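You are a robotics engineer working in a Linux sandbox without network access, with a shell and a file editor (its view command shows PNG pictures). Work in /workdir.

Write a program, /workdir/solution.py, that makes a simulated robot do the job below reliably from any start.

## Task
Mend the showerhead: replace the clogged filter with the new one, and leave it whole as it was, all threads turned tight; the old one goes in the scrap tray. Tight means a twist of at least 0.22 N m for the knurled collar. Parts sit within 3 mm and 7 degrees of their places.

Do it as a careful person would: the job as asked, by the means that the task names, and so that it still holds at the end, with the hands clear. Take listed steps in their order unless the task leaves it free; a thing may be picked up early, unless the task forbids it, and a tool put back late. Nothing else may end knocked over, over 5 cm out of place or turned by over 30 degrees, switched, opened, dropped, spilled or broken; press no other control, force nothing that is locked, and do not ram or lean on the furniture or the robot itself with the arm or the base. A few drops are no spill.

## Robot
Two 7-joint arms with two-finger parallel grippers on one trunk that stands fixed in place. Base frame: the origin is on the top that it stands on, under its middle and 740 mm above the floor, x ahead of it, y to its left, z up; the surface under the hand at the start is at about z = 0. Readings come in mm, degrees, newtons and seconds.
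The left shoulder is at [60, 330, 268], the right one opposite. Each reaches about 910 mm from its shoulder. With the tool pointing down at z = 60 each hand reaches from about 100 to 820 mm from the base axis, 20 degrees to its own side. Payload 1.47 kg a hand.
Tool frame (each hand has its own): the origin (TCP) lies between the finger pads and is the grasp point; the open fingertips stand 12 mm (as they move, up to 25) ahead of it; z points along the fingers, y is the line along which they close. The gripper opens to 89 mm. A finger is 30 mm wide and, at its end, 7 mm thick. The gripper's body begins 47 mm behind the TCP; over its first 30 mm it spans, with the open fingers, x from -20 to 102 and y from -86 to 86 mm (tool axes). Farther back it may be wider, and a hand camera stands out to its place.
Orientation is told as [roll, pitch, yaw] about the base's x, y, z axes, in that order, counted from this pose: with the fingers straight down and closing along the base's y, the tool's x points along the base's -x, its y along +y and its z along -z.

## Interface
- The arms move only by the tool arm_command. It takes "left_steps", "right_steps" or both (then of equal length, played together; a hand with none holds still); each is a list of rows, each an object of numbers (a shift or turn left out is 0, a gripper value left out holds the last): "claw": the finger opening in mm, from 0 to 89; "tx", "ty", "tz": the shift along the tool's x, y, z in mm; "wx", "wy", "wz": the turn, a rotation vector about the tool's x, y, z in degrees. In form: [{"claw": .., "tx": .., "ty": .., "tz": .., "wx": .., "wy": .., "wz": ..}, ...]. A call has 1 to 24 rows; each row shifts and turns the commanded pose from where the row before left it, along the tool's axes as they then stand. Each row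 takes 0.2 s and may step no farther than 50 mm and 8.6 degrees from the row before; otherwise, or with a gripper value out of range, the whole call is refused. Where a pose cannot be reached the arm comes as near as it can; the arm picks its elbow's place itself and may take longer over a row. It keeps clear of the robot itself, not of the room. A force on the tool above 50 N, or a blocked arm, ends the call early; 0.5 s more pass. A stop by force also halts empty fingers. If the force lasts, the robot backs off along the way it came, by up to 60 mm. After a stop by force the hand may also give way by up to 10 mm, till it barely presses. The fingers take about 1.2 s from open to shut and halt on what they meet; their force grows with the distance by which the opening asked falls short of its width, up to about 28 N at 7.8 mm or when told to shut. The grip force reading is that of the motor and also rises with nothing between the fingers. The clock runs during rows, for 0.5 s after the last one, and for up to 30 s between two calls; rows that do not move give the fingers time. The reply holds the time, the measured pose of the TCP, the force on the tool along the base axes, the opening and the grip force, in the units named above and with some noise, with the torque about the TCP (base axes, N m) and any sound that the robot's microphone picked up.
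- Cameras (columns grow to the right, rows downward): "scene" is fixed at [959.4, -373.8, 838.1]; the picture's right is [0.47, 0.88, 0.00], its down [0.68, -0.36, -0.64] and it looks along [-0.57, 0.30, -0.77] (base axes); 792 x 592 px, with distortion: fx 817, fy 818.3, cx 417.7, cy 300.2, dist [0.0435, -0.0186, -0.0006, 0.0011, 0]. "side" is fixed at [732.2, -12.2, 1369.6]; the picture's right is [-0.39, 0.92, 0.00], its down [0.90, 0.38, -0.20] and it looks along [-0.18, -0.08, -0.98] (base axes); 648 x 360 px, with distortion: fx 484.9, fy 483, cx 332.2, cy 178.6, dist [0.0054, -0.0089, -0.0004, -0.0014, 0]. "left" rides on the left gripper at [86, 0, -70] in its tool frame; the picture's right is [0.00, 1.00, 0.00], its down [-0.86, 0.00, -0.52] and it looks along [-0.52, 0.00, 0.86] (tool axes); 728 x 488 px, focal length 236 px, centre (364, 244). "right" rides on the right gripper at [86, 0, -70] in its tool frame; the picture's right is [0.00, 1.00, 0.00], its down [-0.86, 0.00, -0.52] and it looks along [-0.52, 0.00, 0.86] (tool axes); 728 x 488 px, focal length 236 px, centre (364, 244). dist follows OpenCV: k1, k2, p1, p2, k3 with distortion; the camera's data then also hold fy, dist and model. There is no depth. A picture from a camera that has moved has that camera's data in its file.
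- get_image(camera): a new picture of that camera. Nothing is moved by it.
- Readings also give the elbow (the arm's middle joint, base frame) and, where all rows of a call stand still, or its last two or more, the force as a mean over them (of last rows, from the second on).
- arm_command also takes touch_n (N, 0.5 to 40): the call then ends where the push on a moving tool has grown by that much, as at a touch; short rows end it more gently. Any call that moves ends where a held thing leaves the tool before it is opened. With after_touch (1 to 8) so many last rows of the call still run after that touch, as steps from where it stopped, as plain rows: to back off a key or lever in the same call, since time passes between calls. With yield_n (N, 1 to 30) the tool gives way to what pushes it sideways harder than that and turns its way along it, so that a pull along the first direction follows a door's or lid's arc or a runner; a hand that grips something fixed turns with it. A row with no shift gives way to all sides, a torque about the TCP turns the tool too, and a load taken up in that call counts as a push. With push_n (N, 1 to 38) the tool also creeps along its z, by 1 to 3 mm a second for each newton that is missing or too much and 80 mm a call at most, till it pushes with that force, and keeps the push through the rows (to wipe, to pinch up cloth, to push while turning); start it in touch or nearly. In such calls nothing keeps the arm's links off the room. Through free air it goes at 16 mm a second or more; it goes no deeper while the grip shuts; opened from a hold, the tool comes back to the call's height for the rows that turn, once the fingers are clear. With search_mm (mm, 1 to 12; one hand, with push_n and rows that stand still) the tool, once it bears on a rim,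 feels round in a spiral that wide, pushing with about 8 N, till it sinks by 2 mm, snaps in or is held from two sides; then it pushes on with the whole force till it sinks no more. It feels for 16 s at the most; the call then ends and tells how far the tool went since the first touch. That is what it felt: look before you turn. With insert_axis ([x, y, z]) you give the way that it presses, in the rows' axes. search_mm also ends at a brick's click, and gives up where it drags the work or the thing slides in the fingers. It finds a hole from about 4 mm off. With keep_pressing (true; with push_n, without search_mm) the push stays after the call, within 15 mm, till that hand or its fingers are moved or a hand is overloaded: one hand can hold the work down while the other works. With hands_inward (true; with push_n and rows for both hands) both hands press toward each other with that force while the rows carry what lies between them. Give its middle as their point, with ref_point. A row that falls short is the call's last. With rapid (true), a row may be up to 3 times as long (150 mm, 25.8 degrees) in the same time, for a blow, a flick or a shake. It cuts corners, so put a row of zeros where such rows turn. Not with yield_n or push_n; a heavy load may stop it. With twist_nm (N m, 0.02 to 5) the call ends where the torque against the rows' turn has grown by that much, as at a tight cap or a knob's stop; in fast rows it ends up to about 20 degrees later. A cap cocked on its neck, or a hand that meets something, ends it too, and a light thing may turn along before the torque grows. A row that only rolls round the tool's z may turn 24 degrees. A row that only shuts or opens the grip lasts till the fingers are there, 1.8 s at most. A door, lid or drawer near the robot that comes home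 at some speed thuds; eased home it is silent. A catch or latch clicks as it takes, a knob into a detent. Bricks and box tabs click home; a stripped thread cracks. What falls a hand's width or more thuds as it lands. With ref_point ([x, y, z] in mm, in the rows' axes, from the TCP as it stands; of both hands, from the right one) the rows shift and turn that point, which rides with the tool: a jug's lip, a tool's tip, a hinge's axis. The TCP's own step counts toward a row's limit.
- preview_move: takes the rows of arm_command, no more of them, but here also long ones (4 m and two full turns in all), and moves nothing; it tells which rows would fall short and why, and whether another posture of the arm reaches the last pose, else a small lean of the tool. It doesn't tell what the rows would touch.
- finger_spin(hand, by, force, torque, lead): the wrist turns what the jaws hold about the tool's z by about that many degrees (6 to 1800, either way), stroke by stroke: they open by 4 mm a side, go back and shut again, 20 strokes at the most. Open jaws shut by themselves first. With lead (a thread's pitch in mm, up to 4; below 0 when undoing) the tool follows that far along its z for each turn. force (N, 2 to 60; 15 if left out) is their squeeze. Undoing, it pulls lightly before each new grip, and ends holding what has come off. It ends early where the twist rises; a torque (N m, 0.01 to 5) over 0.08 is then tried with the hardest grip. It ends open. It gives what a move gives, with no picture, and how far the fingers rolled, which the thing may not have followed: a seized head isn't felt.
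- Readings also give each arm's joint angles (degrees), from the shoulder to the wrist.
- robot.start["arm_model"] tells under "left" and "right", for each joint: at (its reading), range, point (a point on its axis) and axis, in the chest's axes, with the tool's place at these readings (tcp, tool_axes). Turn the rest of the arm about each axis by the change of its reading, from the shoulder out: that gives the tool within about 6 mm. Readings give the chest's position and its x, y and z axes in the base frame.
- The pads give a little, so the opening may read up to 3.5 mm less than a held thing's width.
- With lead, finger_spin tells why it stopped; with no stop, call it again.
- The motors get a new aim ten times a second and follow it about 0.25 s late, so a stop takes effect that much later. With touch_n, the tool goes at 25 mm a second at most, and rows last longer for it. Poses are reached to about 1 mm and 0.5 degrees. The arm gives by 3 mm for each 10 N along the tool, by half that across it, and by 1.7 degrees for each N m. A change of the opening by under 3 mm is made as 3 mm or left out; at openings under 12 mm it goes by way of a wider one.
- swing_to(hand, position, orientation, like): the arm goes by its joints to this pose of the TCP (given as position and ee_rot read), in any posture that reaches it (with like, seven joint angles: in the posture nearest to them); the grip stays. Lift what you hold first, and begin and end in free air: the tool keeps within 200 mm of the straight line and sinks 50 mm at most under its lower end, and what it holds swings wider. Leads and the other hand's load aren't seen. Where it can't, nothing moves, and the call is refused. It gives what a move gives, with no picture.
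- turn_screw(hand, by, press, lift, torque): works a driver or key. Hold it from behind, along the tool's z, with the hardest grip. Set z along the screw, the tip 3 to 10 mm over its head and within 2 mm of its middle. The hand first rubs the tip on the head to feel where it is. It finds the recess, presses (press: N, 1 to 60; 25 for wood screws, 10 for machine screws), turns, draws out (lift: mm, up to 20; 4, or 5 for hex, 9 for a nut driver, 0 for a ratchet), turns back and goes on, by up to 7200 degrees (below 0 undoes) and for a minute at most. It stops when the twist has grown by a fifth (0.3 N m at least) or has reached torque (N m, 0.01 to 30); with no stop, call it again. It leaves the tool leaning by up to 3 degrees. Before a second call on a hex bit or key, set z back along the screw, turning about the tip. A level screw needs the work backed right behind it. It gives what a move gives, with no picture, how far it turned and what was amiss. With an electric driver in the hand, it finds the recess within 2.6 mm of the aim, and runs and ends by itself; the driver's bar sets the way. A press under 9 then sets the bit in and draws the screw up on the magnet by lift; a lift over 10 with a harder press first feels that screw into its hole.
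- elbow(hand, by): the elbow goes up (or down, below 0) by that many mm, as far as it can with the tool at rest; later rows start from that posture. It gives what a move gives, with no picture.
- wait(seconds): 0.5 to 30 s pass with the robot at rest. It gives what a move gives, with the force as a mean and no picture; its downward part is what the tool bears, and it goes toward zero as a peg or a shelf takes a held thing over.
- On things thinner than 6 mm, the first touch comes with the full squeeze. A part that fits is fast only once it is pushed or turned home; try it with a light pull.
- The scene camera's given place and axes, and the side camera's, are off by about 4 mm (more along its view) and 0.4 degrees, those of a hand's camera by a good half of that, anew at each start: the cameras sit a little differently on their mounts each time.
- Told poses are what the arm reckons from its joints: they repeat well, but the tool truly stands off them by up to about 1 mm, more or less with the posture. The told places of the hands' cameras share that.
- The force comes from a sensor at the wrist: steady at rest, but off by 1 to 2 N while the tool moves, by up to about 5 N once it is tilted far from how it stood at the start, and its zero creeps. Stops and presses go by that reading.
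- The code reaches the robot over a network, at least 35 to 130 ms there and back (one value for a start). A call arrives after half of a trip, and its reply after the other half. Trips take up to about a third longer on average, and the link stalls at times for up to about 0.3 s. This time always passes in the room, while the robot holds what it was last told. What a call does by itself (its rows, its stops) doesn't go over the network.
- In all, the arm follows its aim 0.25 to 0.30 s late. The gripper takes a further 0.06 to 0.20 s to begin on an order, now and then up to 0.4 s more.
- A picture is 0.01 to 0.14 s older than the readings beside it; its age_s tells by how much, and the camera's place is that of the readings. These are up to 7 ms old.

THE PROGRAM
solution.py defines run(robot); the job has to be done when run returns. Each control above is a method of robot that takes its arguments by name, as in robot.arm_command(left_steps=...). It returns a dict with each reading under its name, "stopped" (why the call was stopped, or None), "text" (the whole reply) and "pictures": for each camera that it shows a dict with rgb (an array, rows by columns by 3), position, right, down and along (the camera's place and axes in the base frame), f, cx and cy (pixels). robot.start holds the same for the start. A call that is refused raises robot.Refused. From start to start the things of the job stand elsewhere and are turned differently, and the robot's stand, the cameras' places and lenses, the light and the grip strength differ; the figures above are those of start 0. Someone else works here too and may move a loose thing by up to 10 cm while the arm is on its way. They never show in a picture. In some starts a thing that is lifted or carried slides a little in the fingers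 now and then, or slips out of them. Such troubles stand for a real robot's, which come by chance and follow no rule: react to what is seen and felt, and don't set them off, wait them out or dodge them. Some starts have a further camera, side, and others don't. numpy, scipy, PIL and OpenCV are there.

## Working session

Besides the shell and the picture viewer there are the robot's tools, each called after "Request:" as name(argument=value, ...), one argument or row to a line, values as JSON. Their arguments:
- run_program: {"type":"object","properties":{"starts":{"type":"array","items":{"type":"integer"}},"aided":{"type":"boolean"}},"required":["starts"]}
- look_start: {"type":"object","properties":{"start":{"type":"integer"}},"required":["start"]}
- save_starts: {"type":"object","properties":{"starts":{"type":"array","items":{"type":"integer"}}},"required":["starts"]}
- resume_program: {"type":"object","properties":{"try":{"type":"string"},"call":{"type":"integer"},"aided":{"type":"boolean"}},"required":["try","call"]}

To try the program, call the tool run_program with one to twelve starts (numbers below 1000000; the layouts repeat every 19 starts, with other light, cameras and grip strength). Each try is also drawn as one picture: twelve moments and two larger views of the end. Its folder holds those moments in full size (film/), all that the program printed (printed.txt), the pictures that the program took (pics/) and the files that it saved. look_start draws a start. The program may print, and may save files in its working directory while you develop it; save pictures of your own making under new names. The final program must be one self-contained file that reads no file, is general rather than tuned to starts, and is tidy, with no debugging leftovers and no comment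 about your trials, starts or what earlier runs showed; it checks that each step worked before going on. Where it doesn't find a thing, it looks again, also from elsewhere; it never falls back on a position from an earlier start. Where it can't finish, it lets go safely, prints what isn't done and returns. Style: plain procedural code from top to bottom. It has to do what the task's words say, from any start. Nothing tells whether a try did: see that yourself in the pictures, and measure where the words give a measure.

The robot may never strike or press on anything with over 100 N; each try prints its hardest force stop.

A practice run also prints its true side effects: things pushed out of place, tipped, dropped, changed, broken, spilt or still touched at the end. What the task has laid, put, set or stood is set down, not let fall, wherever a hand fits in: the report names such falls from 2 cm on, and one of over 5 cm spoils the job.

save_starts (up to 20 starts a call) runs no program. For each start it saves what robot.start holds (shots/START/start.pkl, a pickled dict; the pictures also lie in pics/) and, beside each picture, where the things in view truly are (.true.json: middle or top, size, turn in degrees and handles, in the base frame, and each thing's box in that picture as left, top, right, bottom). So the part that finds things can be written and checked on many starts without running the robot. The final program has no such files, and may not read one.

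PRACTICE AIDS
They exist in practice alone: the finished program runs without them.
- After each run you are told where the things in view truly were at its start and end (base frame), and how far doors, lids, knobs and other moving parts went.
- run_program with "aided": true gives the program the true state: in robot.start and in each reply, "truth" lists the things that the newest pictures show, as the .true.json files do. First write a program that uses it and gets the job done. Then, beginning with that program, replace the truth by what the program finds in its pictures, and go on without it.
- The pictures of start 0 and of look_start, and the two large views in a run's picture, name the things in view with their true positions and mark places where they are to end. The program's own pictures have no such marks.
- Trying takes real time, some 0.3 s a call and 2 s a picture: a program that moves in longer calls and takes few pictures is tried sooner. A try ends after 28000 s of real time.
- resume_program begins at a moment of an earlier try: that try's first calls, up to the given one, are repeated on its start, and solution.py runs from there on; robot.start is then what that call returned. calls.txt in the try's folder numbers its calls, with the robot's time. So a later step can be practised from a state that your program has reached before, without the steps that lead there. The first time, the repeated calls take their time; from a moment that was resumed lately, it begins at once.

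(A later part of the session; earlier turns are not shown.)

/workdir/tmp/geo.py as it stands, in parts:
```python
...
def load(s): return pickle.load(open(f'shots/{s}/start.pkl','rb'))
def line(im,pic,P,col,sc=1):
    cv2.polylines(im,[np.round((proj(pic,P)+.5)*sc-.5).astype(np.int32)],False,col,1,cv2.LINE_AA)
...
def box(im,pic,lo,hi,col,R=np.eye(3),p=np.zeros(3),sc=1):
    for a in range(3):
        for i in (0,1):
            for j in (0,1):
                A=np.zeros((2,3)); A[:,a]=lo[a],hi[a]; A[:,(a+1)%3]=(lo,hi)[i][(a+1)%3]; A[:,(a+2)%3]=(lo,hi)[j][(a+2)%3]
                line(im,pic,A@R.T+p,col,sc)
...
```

View /workdir/tmp/m0.png

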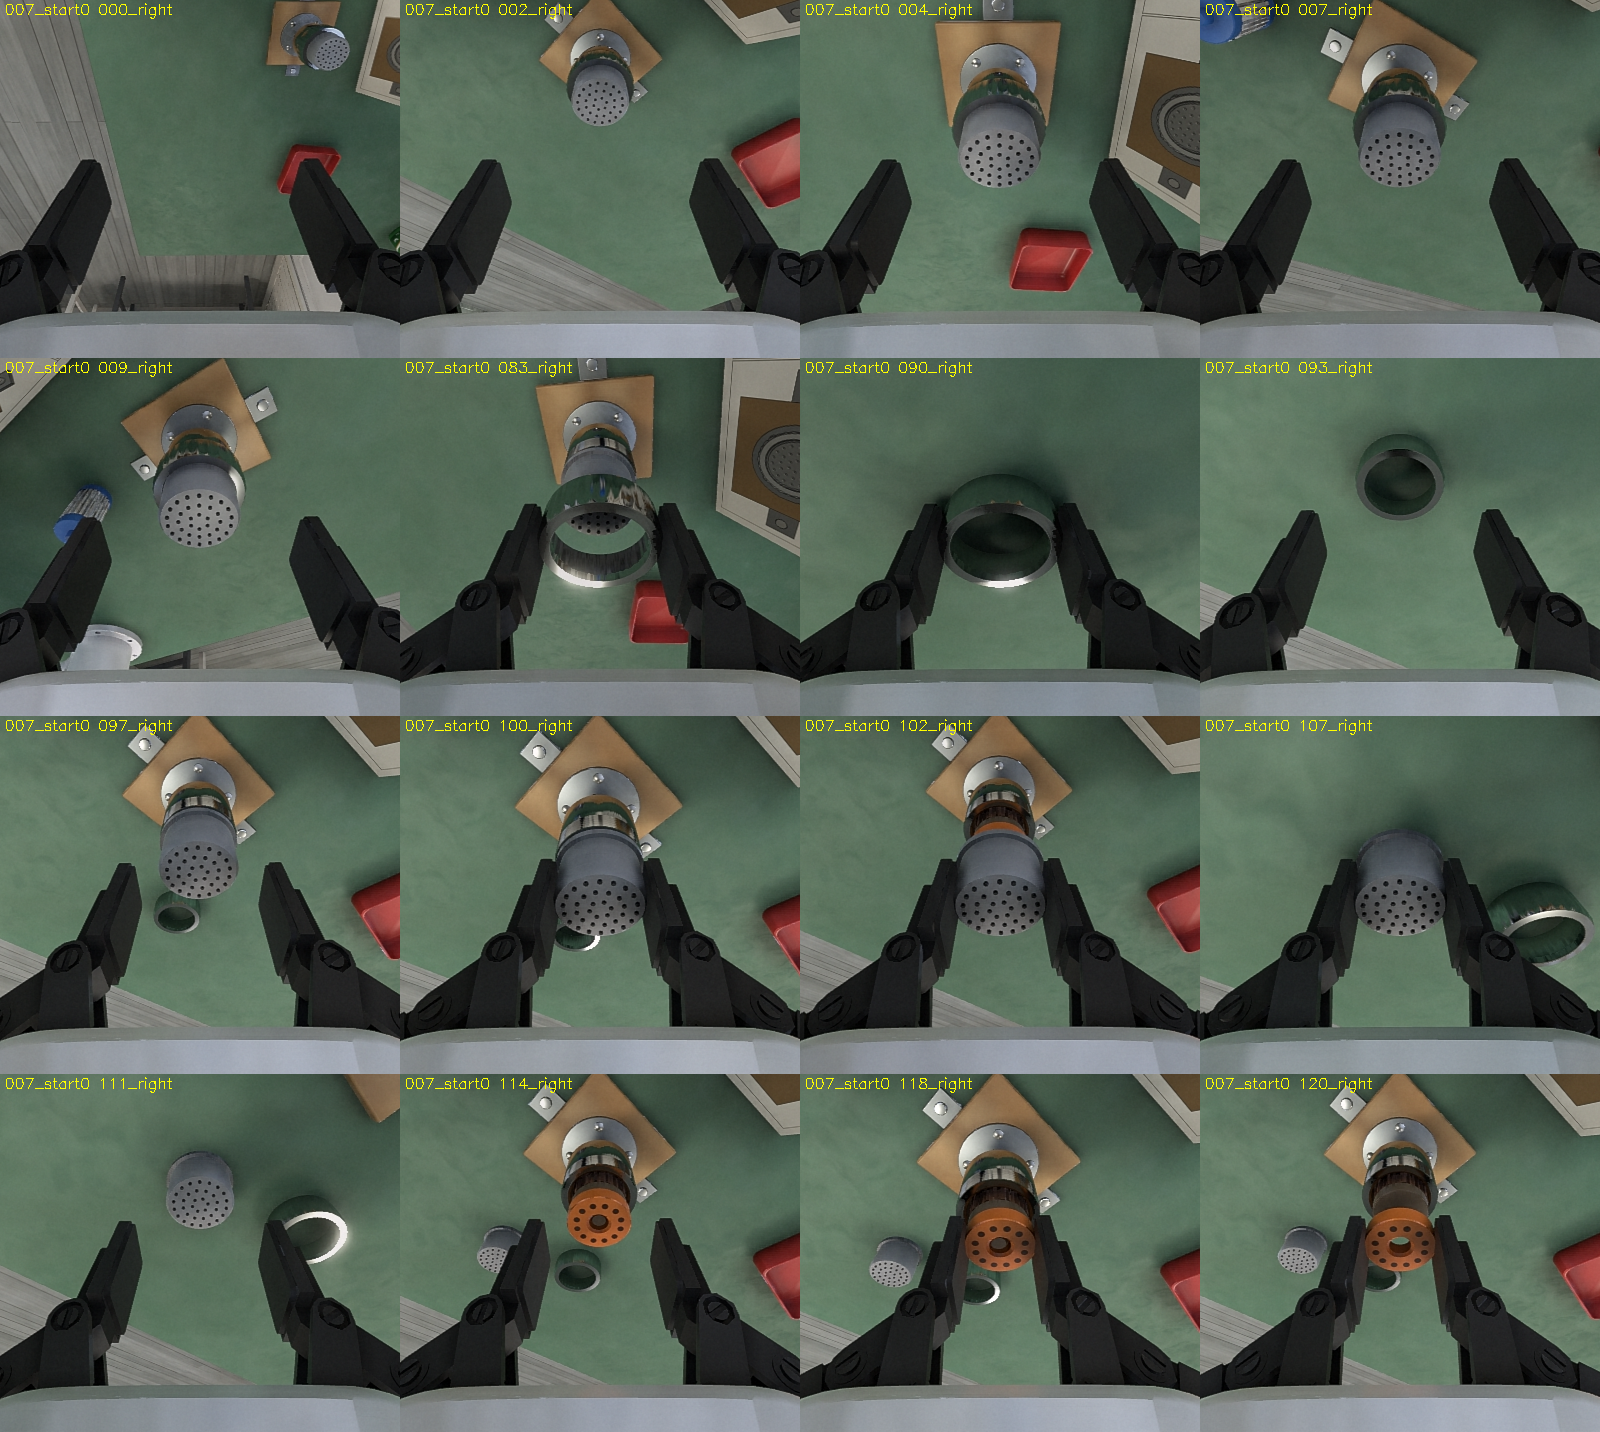

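View /workdir/tmp/m1.png

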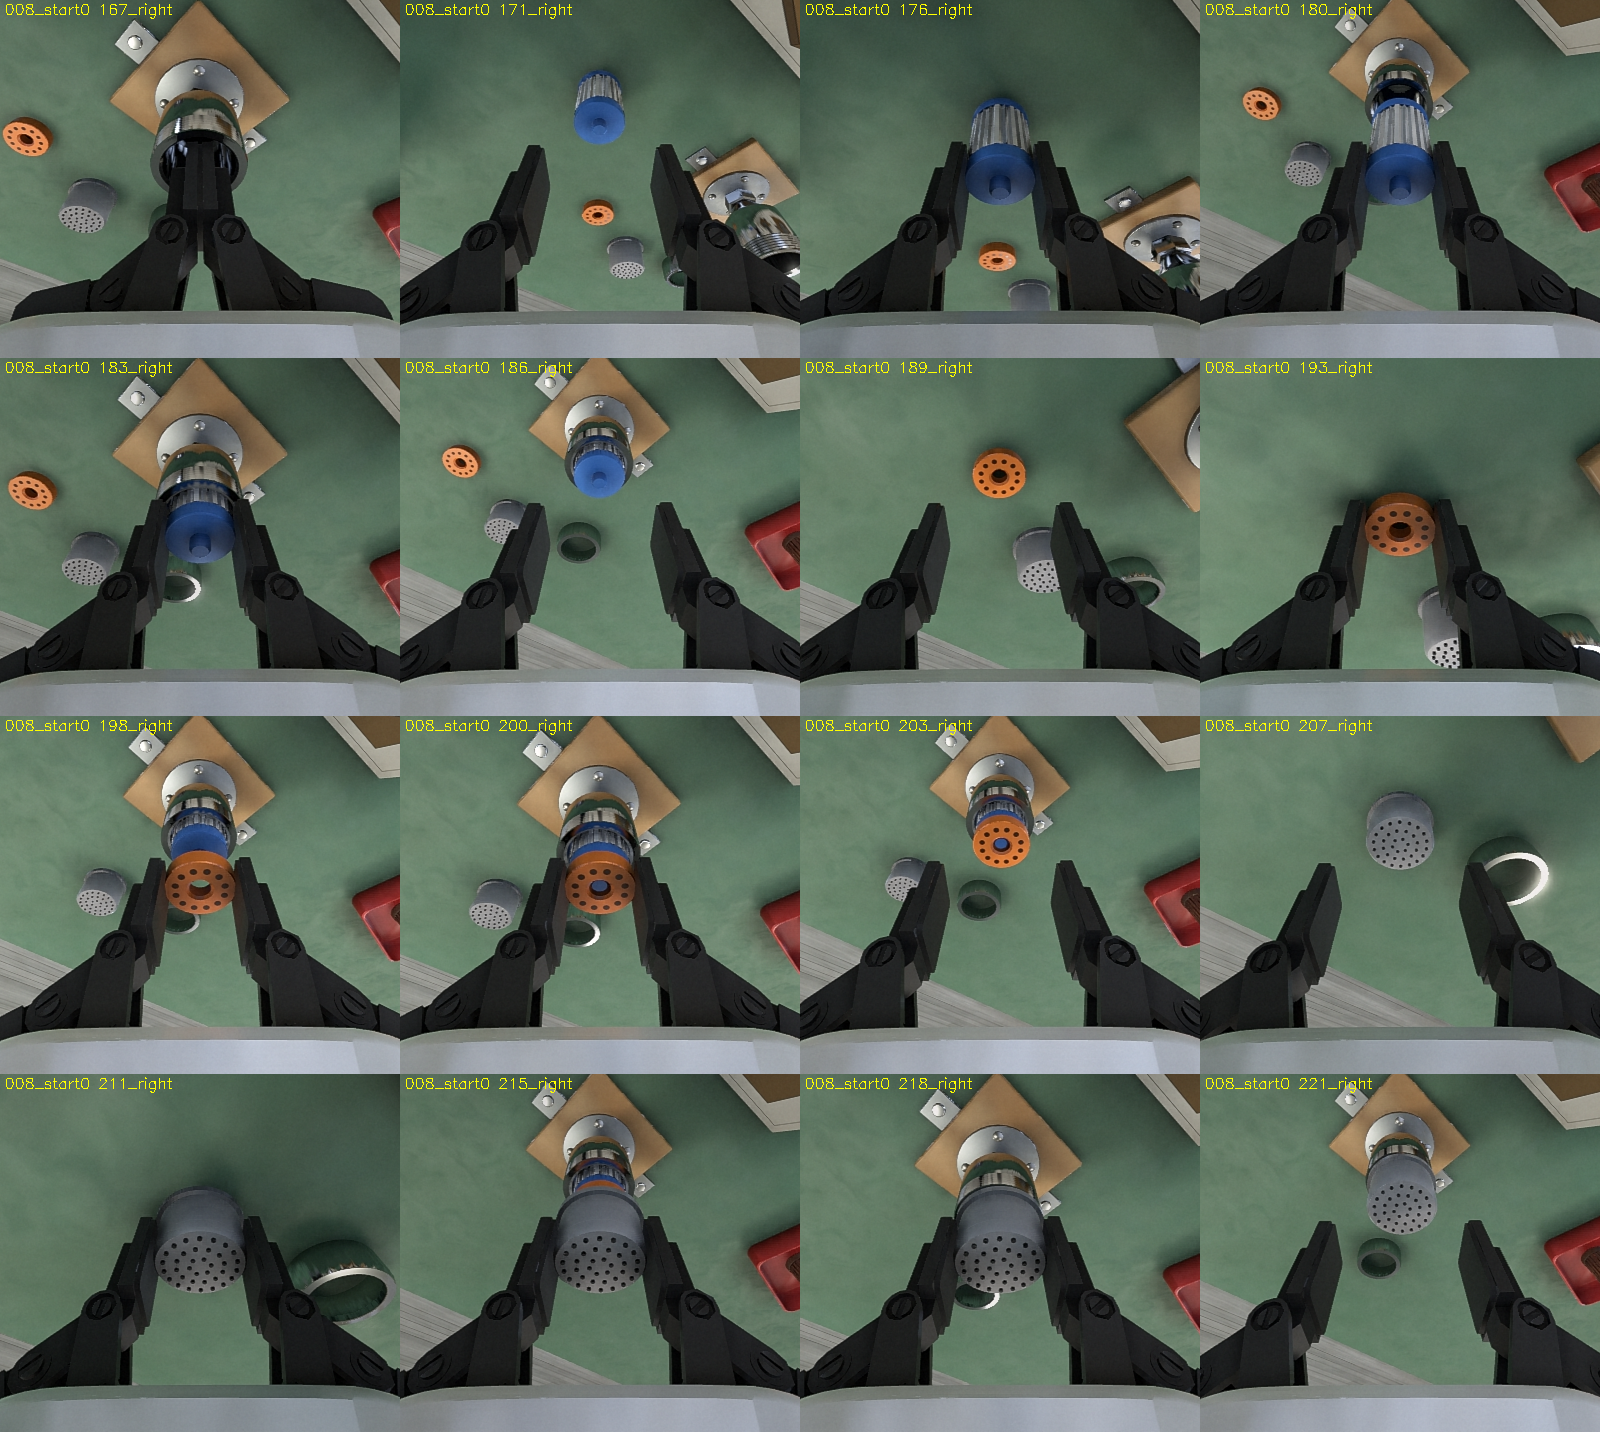

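```bash
cd /workdir; python3 - <<'E'
import pickle,json,numpy as np
d=pickle.load(open('shots/0/start.pkl','rb'))
print(d.keys())
m=d['arm_model']
for h in ('left','right'):
    print(h, json.dumps(m[h]) if not isinstance(m[h],str) else m[h])
print([k for k in m])
for s in range(19):
    d=pickle.load(open(f'shots/{s}/start.pkl','rb'))
    t={x['name']:x for c in ('scene','side','left','right') for x in json.load(open(f'shots/{s}/pics/000_{c}.true.json'))['things']}
    print(s,d['left_position'],d['left_ee_rot'],d['right_position'],d['right_ee_rot'],'leaf',t['leaflet']['centre'][:2],t['leaflet']['yaw'],'tray',t['scrap tray']['yaw'],[k for k in t if k not in('leaflet','scrap tray','new filter','spray face','knurled collar')])
E
sed -n 1,60p runs/007_start0/printed.txt | cut -c1-260
```

```text
dict_keys(['stopped', 'text', 't', 'left_position', 'left_ee_rot', 'left_wrist_force', 'left_torque', 'left_width', 'left_finger_force', 'left_joint angles', 'left_elbow', 'right_position', 'right_ee_rot', 'right_wrist_force', 'right_torque', 'right_width', 'right_finger_force', 'right_joint angles', 'right_elbow', 'chest position', 'chest axes', 'pictures', 'arm_model'])
left {"at": [49.93, -18.39, -12.44, 117.3, -3.92, 80.63, -141.18], "range": [[-175.0, 175.0], [-116.0, 118.0], [-175.0, 175.0], [-3.0, 181.0], [-175.0, 175.0], [-95.0, 178.0], [-175.0, 175.0]], "point": [[60.0, 330.0, 0.0], [60.0, 330.0, 0.0], [0.5, 400.7, 278.1], [40.5, 370.8, 294.2], [317.2, 155.6, 315.2], [317.2, 155.6, 315.2], [376.5, 107.9, 218.3]], "axis": [[0.0, 0.0, -1.0], [0.7652, 0.6437, 0.0], [0.2031, -0.2415, -0.9489], [0.6157, 0.7851, -0.068], [-0.7697, 0.6176, 0.1615], [0.6258, 0.78, -0.0004], [-0.0008, 0.0012, 1.0]], "slides": [false, false, false, false, false, false, false], "tcp": [376.6, 107.8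, 68.5], "tool_axes": [[-1.0, -0.0015, -0.0008], [-0.0015, 1.0, -0.0012], [0.0008, -0.0012, -1.0]]}
right {"at": [76.06, -39.63, -42.77, 122.65, -25.75, 88.82, -138.91], "range": [[-175.0, 175.0], [-116.0, 118.0], [-175.0, 175.0], [-3.0, 181.0], [-175.0, 175.0], [-95.0, 178.0], [-175.0, 175.0]], "point": [[60.0, -330.0, 0.0], [60.0, -330.0, 0.0], [15.0, -511.4, 225.7], [56.7, -491.1, 250.3], [337.7, -290.0, 312.8], [337.7, -290.0, 312.8], [394.9, -240.1, 215.7]], "axis": [[0.0, 0.0, 1.0], [-0.9705, 0.2409, 0.0], [-0.1536, -0.619, 0.7702], [-0.5865, 0.6845, 0.4331], [0.7525, 0.6583, -0.0214], [-0.6584, 0.7526, -0.0013], [0.0003, -0.0015, -1.0]], "slides": [false, false, false, false, false, false, false], "tcp": [394.9, -240.3, 65.9], "tool_axes": [[-1.0, -0.0017, -0.0003], [-0.0017, 1.0, -0.0015], [0.0003, -0.0015, -1.0]]}
['left', 'right']
0 [376.7, 107.5, 336.4] [-0.1, 0.0, 0.1] [395.0, -240.5, 333.9] [-0.1, 0.0, 0.1] leaf [284.0, 122.0] 6.0 tray -7.0 []
1 [503.9, -15.0, 294.4] [0.0, 0.0, 0.0] [306.2, -474.9, 303.1] [0.1, 0.1, 0.0] leaf [527.0, -234.0] -87.0 tray -116.0 ['tape measure']
2 [380.0, 94.3, 380.4] [0.0, 0.0, 0.0] [379.4, -264.4, 320.9] [-0.2, 0.0, -0.1] leaf [508.0, 167.0] 7.0 tray 22.0 []
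3 [406.2, 222.0, 298.3] [0.0, 0.0, 0.1] [374.8, -113.7, 355.9] [0.0, 0.0, 0.0] leaf [507.0, 205.0] -97.0 tray -115.0 ['tape measure', 'small spray bottle trigger']
4 [381.2, 332.8, 303.6] [0.0, -0.1, 0.1] [382.8, -82.4, 326.7] [-0.1, 0.0, 0.1] leaf [488.0, 51.0] -86.0 tray -72.0 ['tape measure']
5 [391.0, -23.4, 395.4] [0.1, 0.1, 0.0] [355.5, -295.7, 329.8] [0.0, 0.0, 0.1] leaf [548.0, -103.0] -82.0 tray -88.0 ['tape measure']
6 [348.1, 179.3, 358.3] [0.0, 0.0, -0.1] [383.6, -77.5, 304.6] [0.0, -0.1, 0.0] leaf [463.0, 129.0] -75.0 tray -107.0 ['tape measure']
7 [383.4, 81.1, 320.1] [0.0, -0.1, 0.0] [383.3, -258.7, 334.5] [0.0, 0.0, 0.0] leaf [394.0, 130.0] -1.0 tray 12.0 []
goto t 2.0 p [399.9, -74.9, 199.6] rot [-0.4, 0.0, -45.3] F [0.0, 0.1, 0.1] T [-0.01, -0.01, -0.01] w 88.9 ff 0.2 j [79.0, -8.3, -40.7, 128.6, -6.4, 58.3, -92.6] stop None
goto t 4.1 p [400.2, -74.2, 134.6] rot [0.4, -0.3, 0.4] F [0.4, 0.3, -0.2] T [-0.02, 0.05, 0.0] w 88.9 ff 0.1 j [80.4, -1.5, -43.5, 134.9, -1.3, 45.7, -142.5] stop None
goto t 6.5 p [400.0, -76.0, 135.7] rot [-0.1, 0.0, -60.2] F [0.0, -0.1, 0.1] T [0.02, 0.0, -0.01] w 88.9 ff 0.0 j [76.4, -1.4, -39.6, 134.6, -1.2, 46.6, -82.1] stop None
goto t 9.0 p [400.2, -74.6, 135.5] rot [0.0, -0.1, -119.9] F [0.0, -0.2, 0.2] T [0.03, 0.0, -0.01] w 88.9 ff 0.1 j [73.0, -1.1, -36.0, 134.4, -1.0, 46.6, -22.4] stop None
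goto t 10.5 p [400.0, -74.8, 93.1] rot [-0.1, 0.2, -125.0] F [0.0, 0.0, 0.5] T [0.0, -0.01, 0.0] w 68.1 ff 0.0 j [72.0, 4.8, -35.1, 136.9, 4.7, 39.1, -21.7] stop None
shut t 12.3 p [399.6, -74.9, 92.6] rot [-0.2, 0.2, -125.0] F [-2.2, 0.8, 0.8] T [-0.04, -0.04, -0.1] w 57.7 ff 27.6 j [72.0, 4.8, -35.1, 137.0, 4.8, 39.0, -21.7] stop None
break t 13.6 p [399.6, -74.9, 92.6] rot [-0.2, 0.1, -122.9] F [-0.7, -0.4, 0.5] T [-0.02, -0.04, -0.19] w 57.7 ff 26.6 j [71.8, 4.9, -34.9, 137.0, 4.7, 39.1, -23.8] stop None
break t 14.9 p [399.6, -74.9, 92.6] rot [-0.2, 0.1, -121.1] F [-0.5, -0.2, 0.4] T [0.16, 0.11, 0.1] w 57.7 ff 27.4 j [71.6, 4.9, -34.7, 137.0, 4.7, 39.1, -25.6] stop None
break t 16.2 p [399.5, -74.9, 92.6] rot [-0.2, 0.1, -118.9] F [-0.1, -0.2, 0.3] T [-0.03, -0.02, -0.08] w 57.7 ff 27.8 j [71.4, 4.9, -34.5, 137.0, 4.7, 39.1, -27.7] stop None
break t 17.5 p [399.5, -74.9, 92.6] rot [-0.2, 0.1, -117.2] F [-0.2, -0.3, 0.3] T [0.12, 0.07, 0.06] w 57.7 ff 27.4 j [71.2, 4.8, -34.3, 136.9, 4.6, 39.1, -29.4] stop None
break t 18.8 p [399.5, -74.9, 92.6] rot [-0.2, 0.1, -115.0] F [-0.2, -0.3, 0.3] T [0.05, 0.0, -0.05] w 57.7 ff 27.3 j [71.0, 4.8, -34.1, 136.9, 4.6, 39.1, -31.5] stop None
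break t 20.1 p [399.5, -74.9, 92.6] rot [-0.1, 0.1, -112.9] F [-0.1, -0.1, 0.4] T [-0.12, -0.08, -0.02] w 57.7 ff 27.0 j [70.8, 4.8, -33.9, 136.9, 4.5, 39.1, -33.7] stop None
turn t 21.9 p [399.1, -75.0, 93.2] rot [-0.2, 0.2, -4.9] F [-4.6, -1.3, 3.9] T [-0.22, -0.01, -0.05] w 57.7 ff 27.1 j [60.8, 4.4, -23.8, 136.8, 2.8, 39.5, -140.2] stop None
open t 23.6 p [399.1, -75.0, 93.2] rot [-0.2, 0.2, -4.8] F [-0.2, -0.1, 0.1] T [0.02, -0.03, -0.01] w 67.6 ff 0.0 j [60.8, 4.4, -23.9, 136.8, 2.8, 39.5, -140.3] stop None
back t 25.6 p [400.1, -75.0, 92.7] rot [0.2, -0.1, -125.0] F [-0.2, -0.2, 0.4] T [0.03, -0.02, -0.01] w 67.6 ff 0.0 j [62.3, 4.5, -25.3, 136.8, 2.7, 39.1, -20.0] stop None
goto t 26.4 p [400.1, -74.9, 93.7] rot [-0.3, 0.4, -124.7] F [-0.1, -0.1, 0.2] T [0.02, -0.01, -0.01] w 67.6 ff 0.2 j [62.0, 4.2, -25.3, 137.1, 3.5, 39.0, -21.2] stop None
shut t 28.5 p [399.6, -74.7, 93.8] rot [-0.4, 0.3, -124.9] F [-0.1, -0.3, 0.2] T [0.05, 0.0, -0.04] w 57.7 ff 26.5 j [62.1, 4.1, -25.3, 137.1, 3.5, 39.0, -21.0] stop None
turn t 30.4 p [398.9, -74.9, 94.4] rot [-0.2, 0.3, -4.8] F [-4.1, -1.6, 5.0] T [-0.23, 0.04, -0.04] w 57.7 ff 26.7 j [52.9, 4.1, -15.9, 136.6, 1.8, 39.9, -139.6] stop None
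open t 32.1 p [398.9, -75.0, 94.4] rot [-0.3, 0.3, -4.6] F [-0.2, 0.1, 0.2] T [-0.01, -0.02, -0.01] w 67.6 ff 0.0 j [52.9, 4.1, -15.9, 136.6, 1.8, 39.9, -139.7] stop None
back t 34.0 p [399.9, -74.5, 93.4] rot [-0.1, 0.2, -125.2] F [-0.2, 0.2, -0.1] T [-0.03, -0.03, 0.0] w 67.6 ff 0.0 j [54.3, 4.1, -17.4, 136.9, 2.2, 39.0, -19.7] stop None
goto t 34.9 p [399.8, -75.7, 94.5] rot [-0.1, 0.2, -124.9] F [-0.4, 0.0, 0.2] T [0.0, -0.06, -0.01] w 67.6 ff 0.1 j [54.2, 3.8, -17.4, 137.1, 2.1, 39.1, -19.9] stop None
shut t 36.9 p [399.3, -75.3, 94.7] rot [-0.2, 0.2, -124.7] F [-2.8, 0.9, 0.8] T [0.06, -0.03, -0.04] w 57.7 ff 26.9 j [54.2, 3.8, -17.3, 137.1, 2.1, 39.2, -20.0] stop None
turn t 38.8 p [399.6, -74.9, 95.1] rot [-0.1, 0.3, -4.8] F [-3.4, 1.4, 3.2] T [-0.23, 0.06, 0.03] w 57.7 ff 26.5 j [46.0, 3.9, -9.2, 136.6, 1.1, 39.9, -139.2] stop None
open t 40.5 p [399.6, -74.9, 95.1] rot [-0.1, 0.3, -4.8] F [-0.4, 0.2, 0.2] T [-0.02, -0.06, 0.0] w 67.6 ff 0.0 j [46.1, 3.9, -9.2, 136.6, 1.1, 39.9, -139.2] stop None
back t 42.4 p [399.7, -75.4, 93.9] rot [-0.1, 0.0, -124.8] F [-0.4, -0.2, 0.2] T [0.04, -0.06, -0.01] w 67.6 ff 0.1 j [47.9, 3.9, -11.1, 136.9, 1.3, 39.3, -19.4] stop None
goto t 43.3 p [400.1, -74.5, 95.2] rot [-0.1, 0.0, -124.8] F [-0.1, 0.1, 0.2] T [0.0, -0.02, 0.0] w 67.6 ff 0.1 j [47.9, 3.8, -11.0, 136.7, 1.3, 39.5, -19.3] stop None
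shut t 45.3 p [399.8, -74.3, 95.2] rot [-0.1, 0.0, -124.7] F [-2.9, 1.1, 1.0] T [0.12, 0.02, 0.02] w 57.7 ff 27.2 j [47.9, 3.9, -11.0, 136.7, 1.3, 39.5, -19.4] stop None
turn t 47.2 p [398.5, -74.7, 95.7] rot [-0.2, 0.4, -5.2] F [-5.8, -0.5, 2.6] T [0.08, -0.01, -0.02] w 57.7 ff 27.4 j [40.6, 3.7, -3.6, 136.6, 0.6, 40.2, -138.3] stop None
open t 48.7 p [398.4, -74.7, 95.7] rot [-0.2, 0.4, -5.2] F [-0.3, -0.1, 0.0] T [0.02, -0.04, 0.0] w 67.6 ff 0.1 j [40.6, 3.7, -3.6, 136.6, 0.6, 40.2, -138.3] stop None
back t 50.6 p [399.9, -75.2, 95.2] rot [0.2, 0.1, -125.3] F [-0.3, 0.1, -0.1] T [-0.02, -0.05, -0.02] w 67.6 ff 0.1 j [42.6, 3.7, -5.7, 136.9, 0.3, 39.3, -18.0] stop None
goto t 51.5 p [400.3, -74.8, 95.5] rot [-0.3, 0.1, -124.6] F [-0.1, 0.0, 0.1] T [-0.01, -0.02, -0.01] w 67.6 ff 0.1 j [42.4, 3.8, -5.6, 136.7, 1.1, 39.6, -19.5] stop None
shut t 53.3 p [400.1, -74.0, 95.5] rot [-0.4, 0.1, -124.5] F [-2.5, 1.1, 0.9] T [-0.01, -0.04, -0.03] w 57.7 ff 27.6 j [42.4, 3.8, -5.6, 136.6, 1.2, 39.7, -19.6] stop None
turn t 55.3 p [398.4, -74.9, 96.3] rot [-0.3, 0.6, -4.6] F [-6.1, -0.3, 5.0] T [-0.2, 0.06, -0.04] w 57.7 ff 26.5 j [35.7, 3.7, 1.3, 136.4, 0.1, 40.5, -138.5] stop None
open t 56.8 p [398.4, -74.9, 96.2] rot [-0.4, 0.5, -4.6] F [0.0, 0.0, 0.2] T [0.01, 0.0, 0.0] w 68.1 ff 0.1 j [35.7, 3.8, 1.3, 136.4, 0.0, 40.5, -138.4] stop None
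back t 58.7 p [400.2, -74.4, 95.4] rot [0.0, 0.0, -124.8] F [-0.2, 0.2, 0.2] T [-0.03, -0.04, 0.0] w 68.1 ff 0.1 j [38.2, 3.8, -1.3, 136.7, 0.2, 39.6, -18.4] stop None
goto t 59.6 p [400.1, -74.9, 96.3] rot [0.0, 0.0, -124.6] F [-0.1, 0.1, 0.2] T [-0.01, -0.01, 0.0] w 68.1 ff 0.2 j [38.1, 3.6, -1.3, 136.7, 0.2, 39.7, -18.7] stop None
shut t 61.4 p [399.8, -74.6, 96.6] rot [-0.2, 0.0, -124.9] F [-2.6, 1.1, 0.8] T [0.01, -0.05, -0.03] w 57.7 ff 27.5 j [38.1, 3.6, -1.2, 136.6, 0.4, 39.8, -18.5] stop None
turn t 63.4 p [398.7, -74.9, 97.2] rot [-0.2, 0.2, -4.8] F [-3.6, 0.1, 3.3] T [0.0, -0.04, -0.04] w 57.7 ff 27.4 j [31.9, 3.5, 5.1, 136.7, -0.5, 40.2, -137.8] stop None
open t 65.1 p [398.7, -74.9, 97.1] rot [-0.2, 0.2, -4.8] F [-0.2, -0.1, 0.2] T [0.02, -0.03, -0.01] w 67.6 ff 0.1 j [31.9, 3.5, 5.1, 136.7, -0.5, 40.1, -137.8] stop None
back t 66.9 p [399.8, -75.1, 96.1] rot [-0.2, -0.1, -125.1] F [-0.1, 0.1, 0.0] T [-0.01, -0.03, 0.0] w 67.6 ff 0.0 j [34.5, 3.7, 2.3, 136.6, 0.1, 39.9, -18.1] stop None
goto t 67.8 p [400.7, -75.7, 97.1] rot [-0.2, -0.1, -124.8] F [-0.2, -0.1, 0.1] T [0.02, -0.03, -0.01] w 67.6 ff 0.1 j [34.4, 3.6, 2.2, 136.5, 0.1, 40.1, -18.6] stop None
shut t 69.8 p [399.3, -74.8, 97.2] rot [-0.1, -0.1, -124.8] F [-2.5, 1.0, 0.7] T [0.01, -0.03, -0.03] w 57.7 ff 27.7 j [34.6, 3.5, 2.4, 136.6, -0.2, 40.0, -18.2] stop None
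turn t 71.7 p [399.0, -74.8, 98.1] rot [-0.1, 0.1, -4.8] F [-3.6, 0.0, 2.9] T [0.01, -0.05, -0.04] w 57.7 ff 27.8 j [28.7, 3.3, 8.2, 136.7, -0.7, 40.1, -137.8] stop None
open t 73.4 p [399.0, -74.8, 98.1] rot [-0.1, 0.1, -4.8] F [-0.2, -0.1, 0.0] T [0.01, -0.03, 0.0] w 67.6 ff 0.0 j [28.7, 3.3, 8.2, 136.7, -0.7, 40.1, -137.7] stop None
back t 75.3 p [400.7, -75.5, 96.2] rot [-0.1, -0.2, -125.2] F [-0.2, 0.1, -0.1] T [-0.02, -0.02, -0.01] w 67.6 ff 0.0 j [31.6, 3.7, 5.2, 136.5, -0.4, 40.0, -17.7] stop None
goto t 76.2 p [399.8, -75.0, 98.4] rot [0.3, 0.4, -124.4] F [-0.2, -0.1, 0.2] T [0.02, -0.04, -0.01] w 67.6 ff 0.2 j [31.7, 3.0, 5.3, 137.2, -0.7, 39.3, -18.0] stop None
shut t 78.2 p [399.7, -74.5, 97.9] rot [0.3, 0.4, -124.4] F [-0.5, -0.1, 0.3] T [0.01, -0.04, 0.0] w 57.7 ff 26.7 j [31.7, 3.1, 5.3, 137.1, -0.7, 39.4, -18.1] stop None
turn t 80.2 p [398.5, -75.0, 98.5] rot [0.3, 0.0, -4.2] F [-4.8, -2.6, 4.7] T [0.07, -0.01, -0.04] w 57.7 ff 27.3 j [26.4, 3.0, 10.5, 137.0, -0.5, 39.8, -138.5] stop None
pull t 81.6 p [398.5, -75.0, 98.5] rot [0.3, 0.0, -4.2] F [-1.8, -0.3, 0.2] T [0.01, -0.05, 0.0] w 57.7 ff 27.0 j [26.4, 3.0, 10.4, 137.1, -0.5, 39.8, -138.5] stop stopped in row 4 (right hand): the force on the tool changed by as much as was asked; the comman
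       {'stopped in row 4 (right hand)': "the force on the tool changed by as much as was asked; the commanded pose now lies on the row's line, as far along as the tool got"}
open t 82.9 p [399.9, -74.6, 98.4] rot [0.1, -0.4, -4.7] F [-0.4, -0.1, 0.1] T [0.01, -0.07, -0.01] w 67.6 ff 0.1 j [26.6, 3.1, 10.4, 137.0, -1.2, 39.5, -137.3] stop None
back t 84.8 p [399.9, -75.0, 98.1] rot [0.3, 0.0, -124.7] F [-0.4, 0.1, 0.1] T [-0.01, -0.07, 0.0] w 67.6 ff 0.1 j [29.4, 3.3, 7.6, 136.8, -1.1, 39.9, -17.5] stop None
goto t 85.7 p [400.0, -75.1, 98.1] rot [-0.2, -0.1, -124.9] F [-0.3, -0.1, 0.2] T [0.01, -0.04, -0.01] w 67.6 ff 0.0 j [29.2, 3.4, 7.6, 136.6, -0.4, 40.2, -17.9] stop None
shut t 87.7 p [399.7, -74.8, 98.3] rot [-0.3, -0.1, -124.9] F [-0.4, -0.1, 0.4] T [0.03, -0.05, -0.01] w 57.7 ff 27.0 j [29.2, 3.4, 7.6, 136.5, -0.3, 40.3, -18.0] stop None
turn t 89.6 p [399.1, -74.8, 99.1] rot [-0.2, 0.3, -4.7] F [-3.7, -0.4, 1.7] T [-0.18, 0.05, -0.04] w 57.7 ff 27.1 j [24.3, 3.4, 12.6, 136.4, -1.0, 40.6, -137.7] stop None
pull t 91.0 p [399.1, -74.8, 99.1] rot [-0.2, 0.3, -4.6] F [-1.8, -0.1, 0.2] T [0.0, 0.0, -0.01] w 57.7 ff 27.6 j [24.3, 3.4, 12.6, 136.4, -1.0, 40.7, -137.7] stop stopped in row 3 (right hand): the force on the tool changed by as much as was asked; the comman
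       {'stopped in row 3 (right hand)': "the force on the tool changed by as much as was asked; the commanded pose now lies on the row's line, as far along as the tool got"}
open t 92.3 p [400.6, -74.6, 99.1] rot [0.3, 0.1, -5.1] F [-0.3, 0.0, 0.0] T [0.0, -0.04, -0.01] w 67.6 ff 0.1 j [24.2, 3.3, 12.5, 136.6, -0.7, 40.1, -137.6] stop None
back t 94.3 p [400.4, -74.4, 99.0] rot [0.0, 0.2, -125.0] F [-0.2, 0.0, 0.1] T [-0.01, -0.03, -0.01] w 67.6 ff 0.1 j [27.4, 3.2, 9.5, 136.7, -0.8, 39.9, -17.5] stop None
goto t 95.3 p [399.9, -75.5, 99.0] rot [0.0, 0.2, -125.0] F [-0.2, 0.0, 0.2] T [-0.01, -0.03, -0.01] w 67.6 ff 0.1 j [27.3, 3.1, 9.5, 136.9, -0.7, 39.9, -17.6] stop NoneTraceback (most recent call last):
  File "<stdin>", line 11, in <module>
KeyError: 'leaflet'
```

```bash
cd /workdir; ls runs/007_start0 runs/007_start0/pics | head -20; cat > tmp/g4.py <<'E'
import sys; sys.path.insert(0,'tmp')
from geo import *
from scipy.spatial.transform import Rotation as Rot
ims=[]
for s,c in ((0,'scene'),(5,'scene'),(9,'scene'),(14,'scene')):
    p=load(s)['pictures'][c]; im=p['rgb'][:,:,::-1].copy()
    t={x['name']:x for x in json.load(open(f'shots/{s}/pics/000_{c}.true.json'))['things']}['leaflet']
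    R=Rot.from_euler('z',t['yaw'],degrees=True).as_matrix(); o=np.array(t['centre'])*[1,1,0]
    line(im,p,np.array([[-210,-96,0],[210,-96,0],[210,96,0],[-210,96,0],[-210,-96,0]])@R.T+o,(0,0,255))
    line(im,p,np.array([[-210,-96,0],[210,-96,0],[210,45,265],[-210,45,265],[-210,-96,0]])@R.T+o,(255,0,255))
    box(im,p,(-106,-28,85),(70,28,115),(0,255,255))
    ims.append(im)
cv2.imwrite('tmp/a.png',np.vstack([np.hstack(ims[:2]),np.hstack(ims[2:])]))
E
python3 tmp/g4.py
```

```text
runs/007_start0:
calls.txt
film
film.png
pics
printed.txt
solution.py

runs/007_start0/pics:
000_left.json
000_left.png
000_right.json
000_right.png
000_scene.json
000_scene.png
000_side.json
000_side.png
002_right.json
002_right.png
004_right.json
```

View /workdir/tmp/a.png

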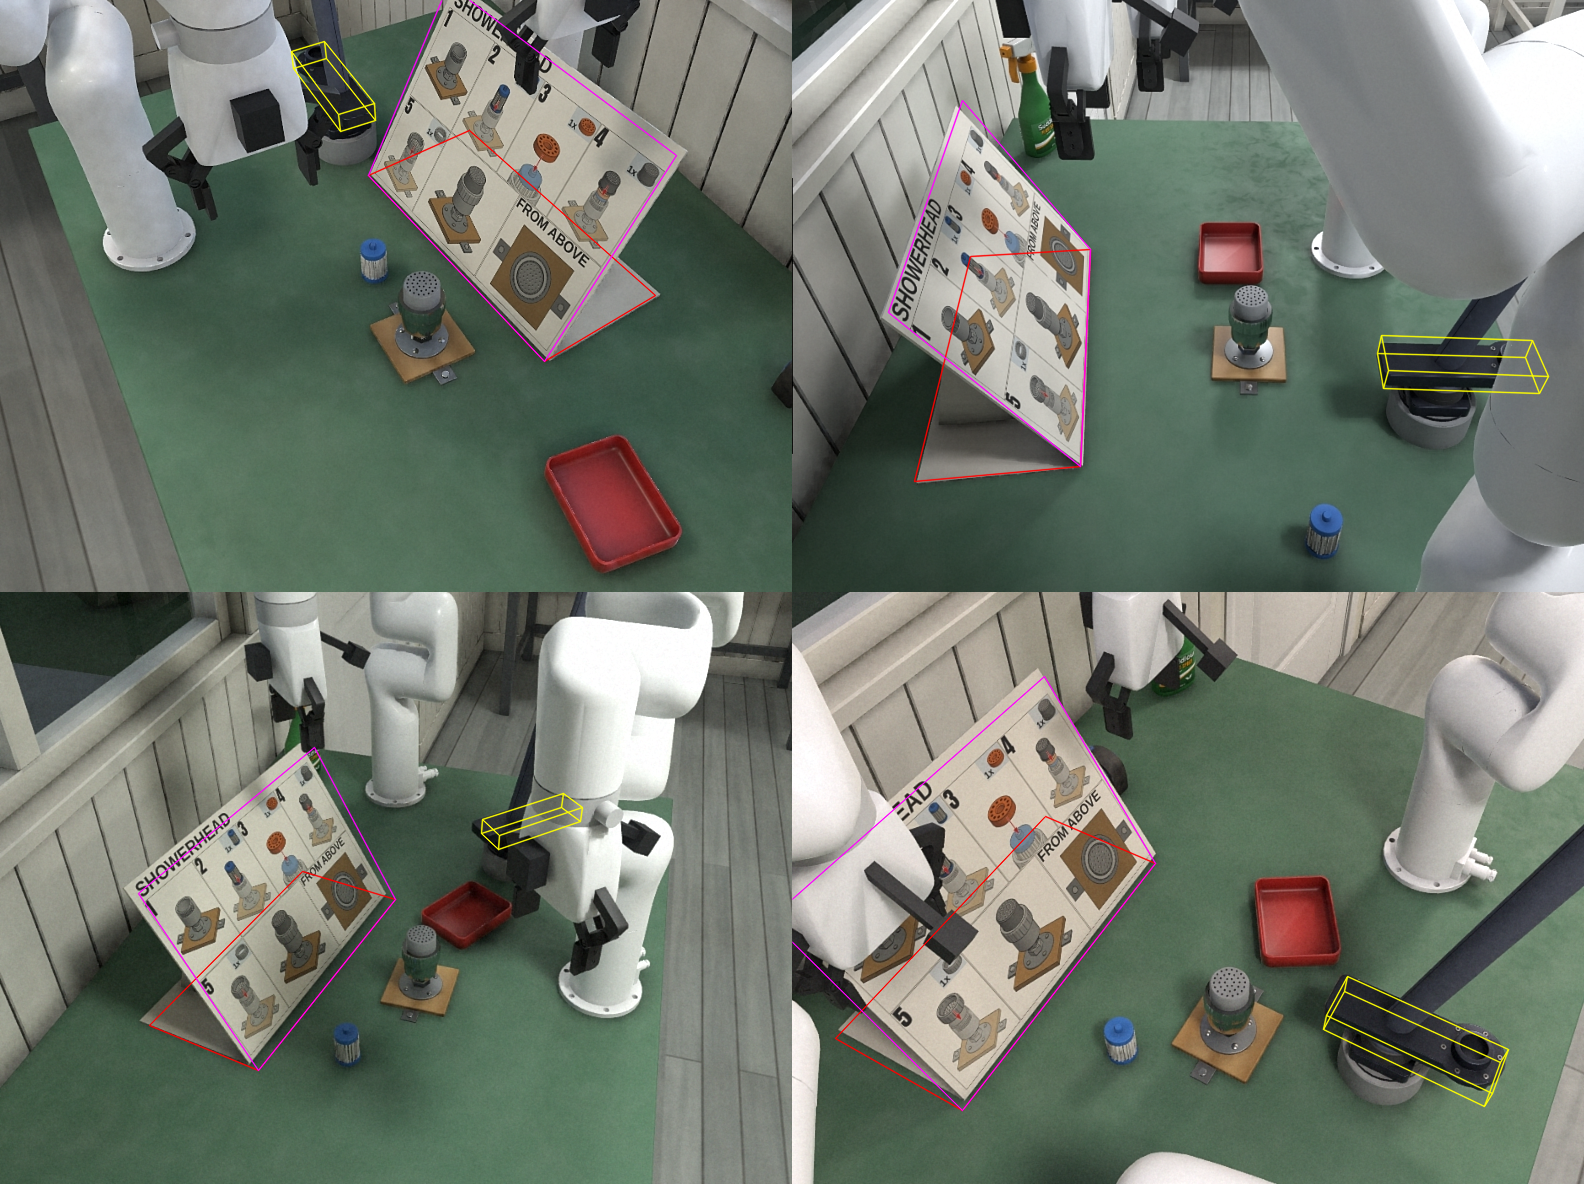

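```bash
cd /workdir; grep -h "'name'" runs/0*/printed.txt | grep -v "'tilt': 0," | grep -v scrap | cut -c1-330 | sort | uniq | head -20; grep -h "'name'" runs/00[78]*/printed.txt | cut -c1-250 | awk '{print $2,$3}' | sort | uniq -c; cat runs/007_start0/pics/100_right.json; cat runs/007_start0/calls.txt | head -5; grep -h -E "held thing|out of reach" runs/*/printed.txt | cut -c1-400 | head
```

```text
    {'name': 'clogged filter', 'centre': [401.0, -74.0, 122.0], 'size': [36.0, 36.0, 60.0], 'yaw': 0.0, 'tilt': 1, 'foot_top_z': [92.0, 152.0]}
    {'name': 'spray face', 'centre': [384.0, -369.0, 15.0], 'size': [49.0, 49.0, 30.0], 'yaw': -32.0, 'tilt': 180, 'foot_top_z': [0.0, 31.0]}
    {'name': 'tape measure', 'centre': [681.0, 295.0, 33.0], 'size': [72.0, 32.0, 67.0], 'yaw': 87.0, 'tilt': 1, 'foot_top_z': [0.0, 67.0]}
      6 'clogged filter',
      7 'diffuser disc',
     15 'knurled collar',
     10 'new filter',
     15 'scrap tray',
      1 'small spray
     10 'spray face',
      1 'tape measure',
{"position": [338.6, -14.8, 185.7], "right": [0.7068, 0.7074, 0.001], "down": [0.605, -0.6051, 0.5174], "along": [0.3666, -0.3652, -0.8557], "f": 235.8, "cx": 364.0, "cy": 244.0, "age_s": 0.023}1 2.0 s arm_command
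2 2.1 s get_image
3 4.1 s arm_command
4 4.2 s get_image
5 6.5 s arm_command
right hand out of reach, approached as far as the arm can: row 11 (row 11: joint 7 at its end (1 is at the shoulder); short by 19.0 mm and 7.0 degrees)
dict_keys(['stopped', 'text', 't', 'left_position', 'left_ee_rot', 'left_wrist_force', 'left_torque', 'left_width', 'left_finger_force', 'left_joint angles', 'left_elbow', 'right_position', 'right_ee_rot', 'right_wrist_force', 'right_torque', 'right_width', 'right_finger_force', 'right_joint angles', 'right_elbow', 'right hand out of reach, approached as far as the arm can', "right joints allow a 
goto t 120.2 p [409.9, -219.5, 189.9] rot [0.1, 0.2, -45.0] F [-0.1, 0.5, 0.3] T [-0.07, -0.02, 0.0] w 8.4 ff 0.8 j [10.7, -17.3, 6.4, 141.0, 2.5, 56.2, -119.6] stop stopped in row 5 (right hand): the held thing left the tool; the commanded pose is now the measured one
turn t 321.6 p [399.6, -67.5, 116.1] rot [0.1, 0.6, -82.0] F [-5.1, -1.4, 1.3] T [0.03, 0.02, -0.08] w 43.7 ff 27.6 j [21.0, 1.7, 16.6, 135.2, -0.1, 42.7, -60.4] stop stopped in row 8 (right hand): the held thing left the tool; the commanded pose is now the measured one
       {'stopped in row 8 (right hand)': 'the held thing left the tool; the commanded pose is now the measured one'}
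```

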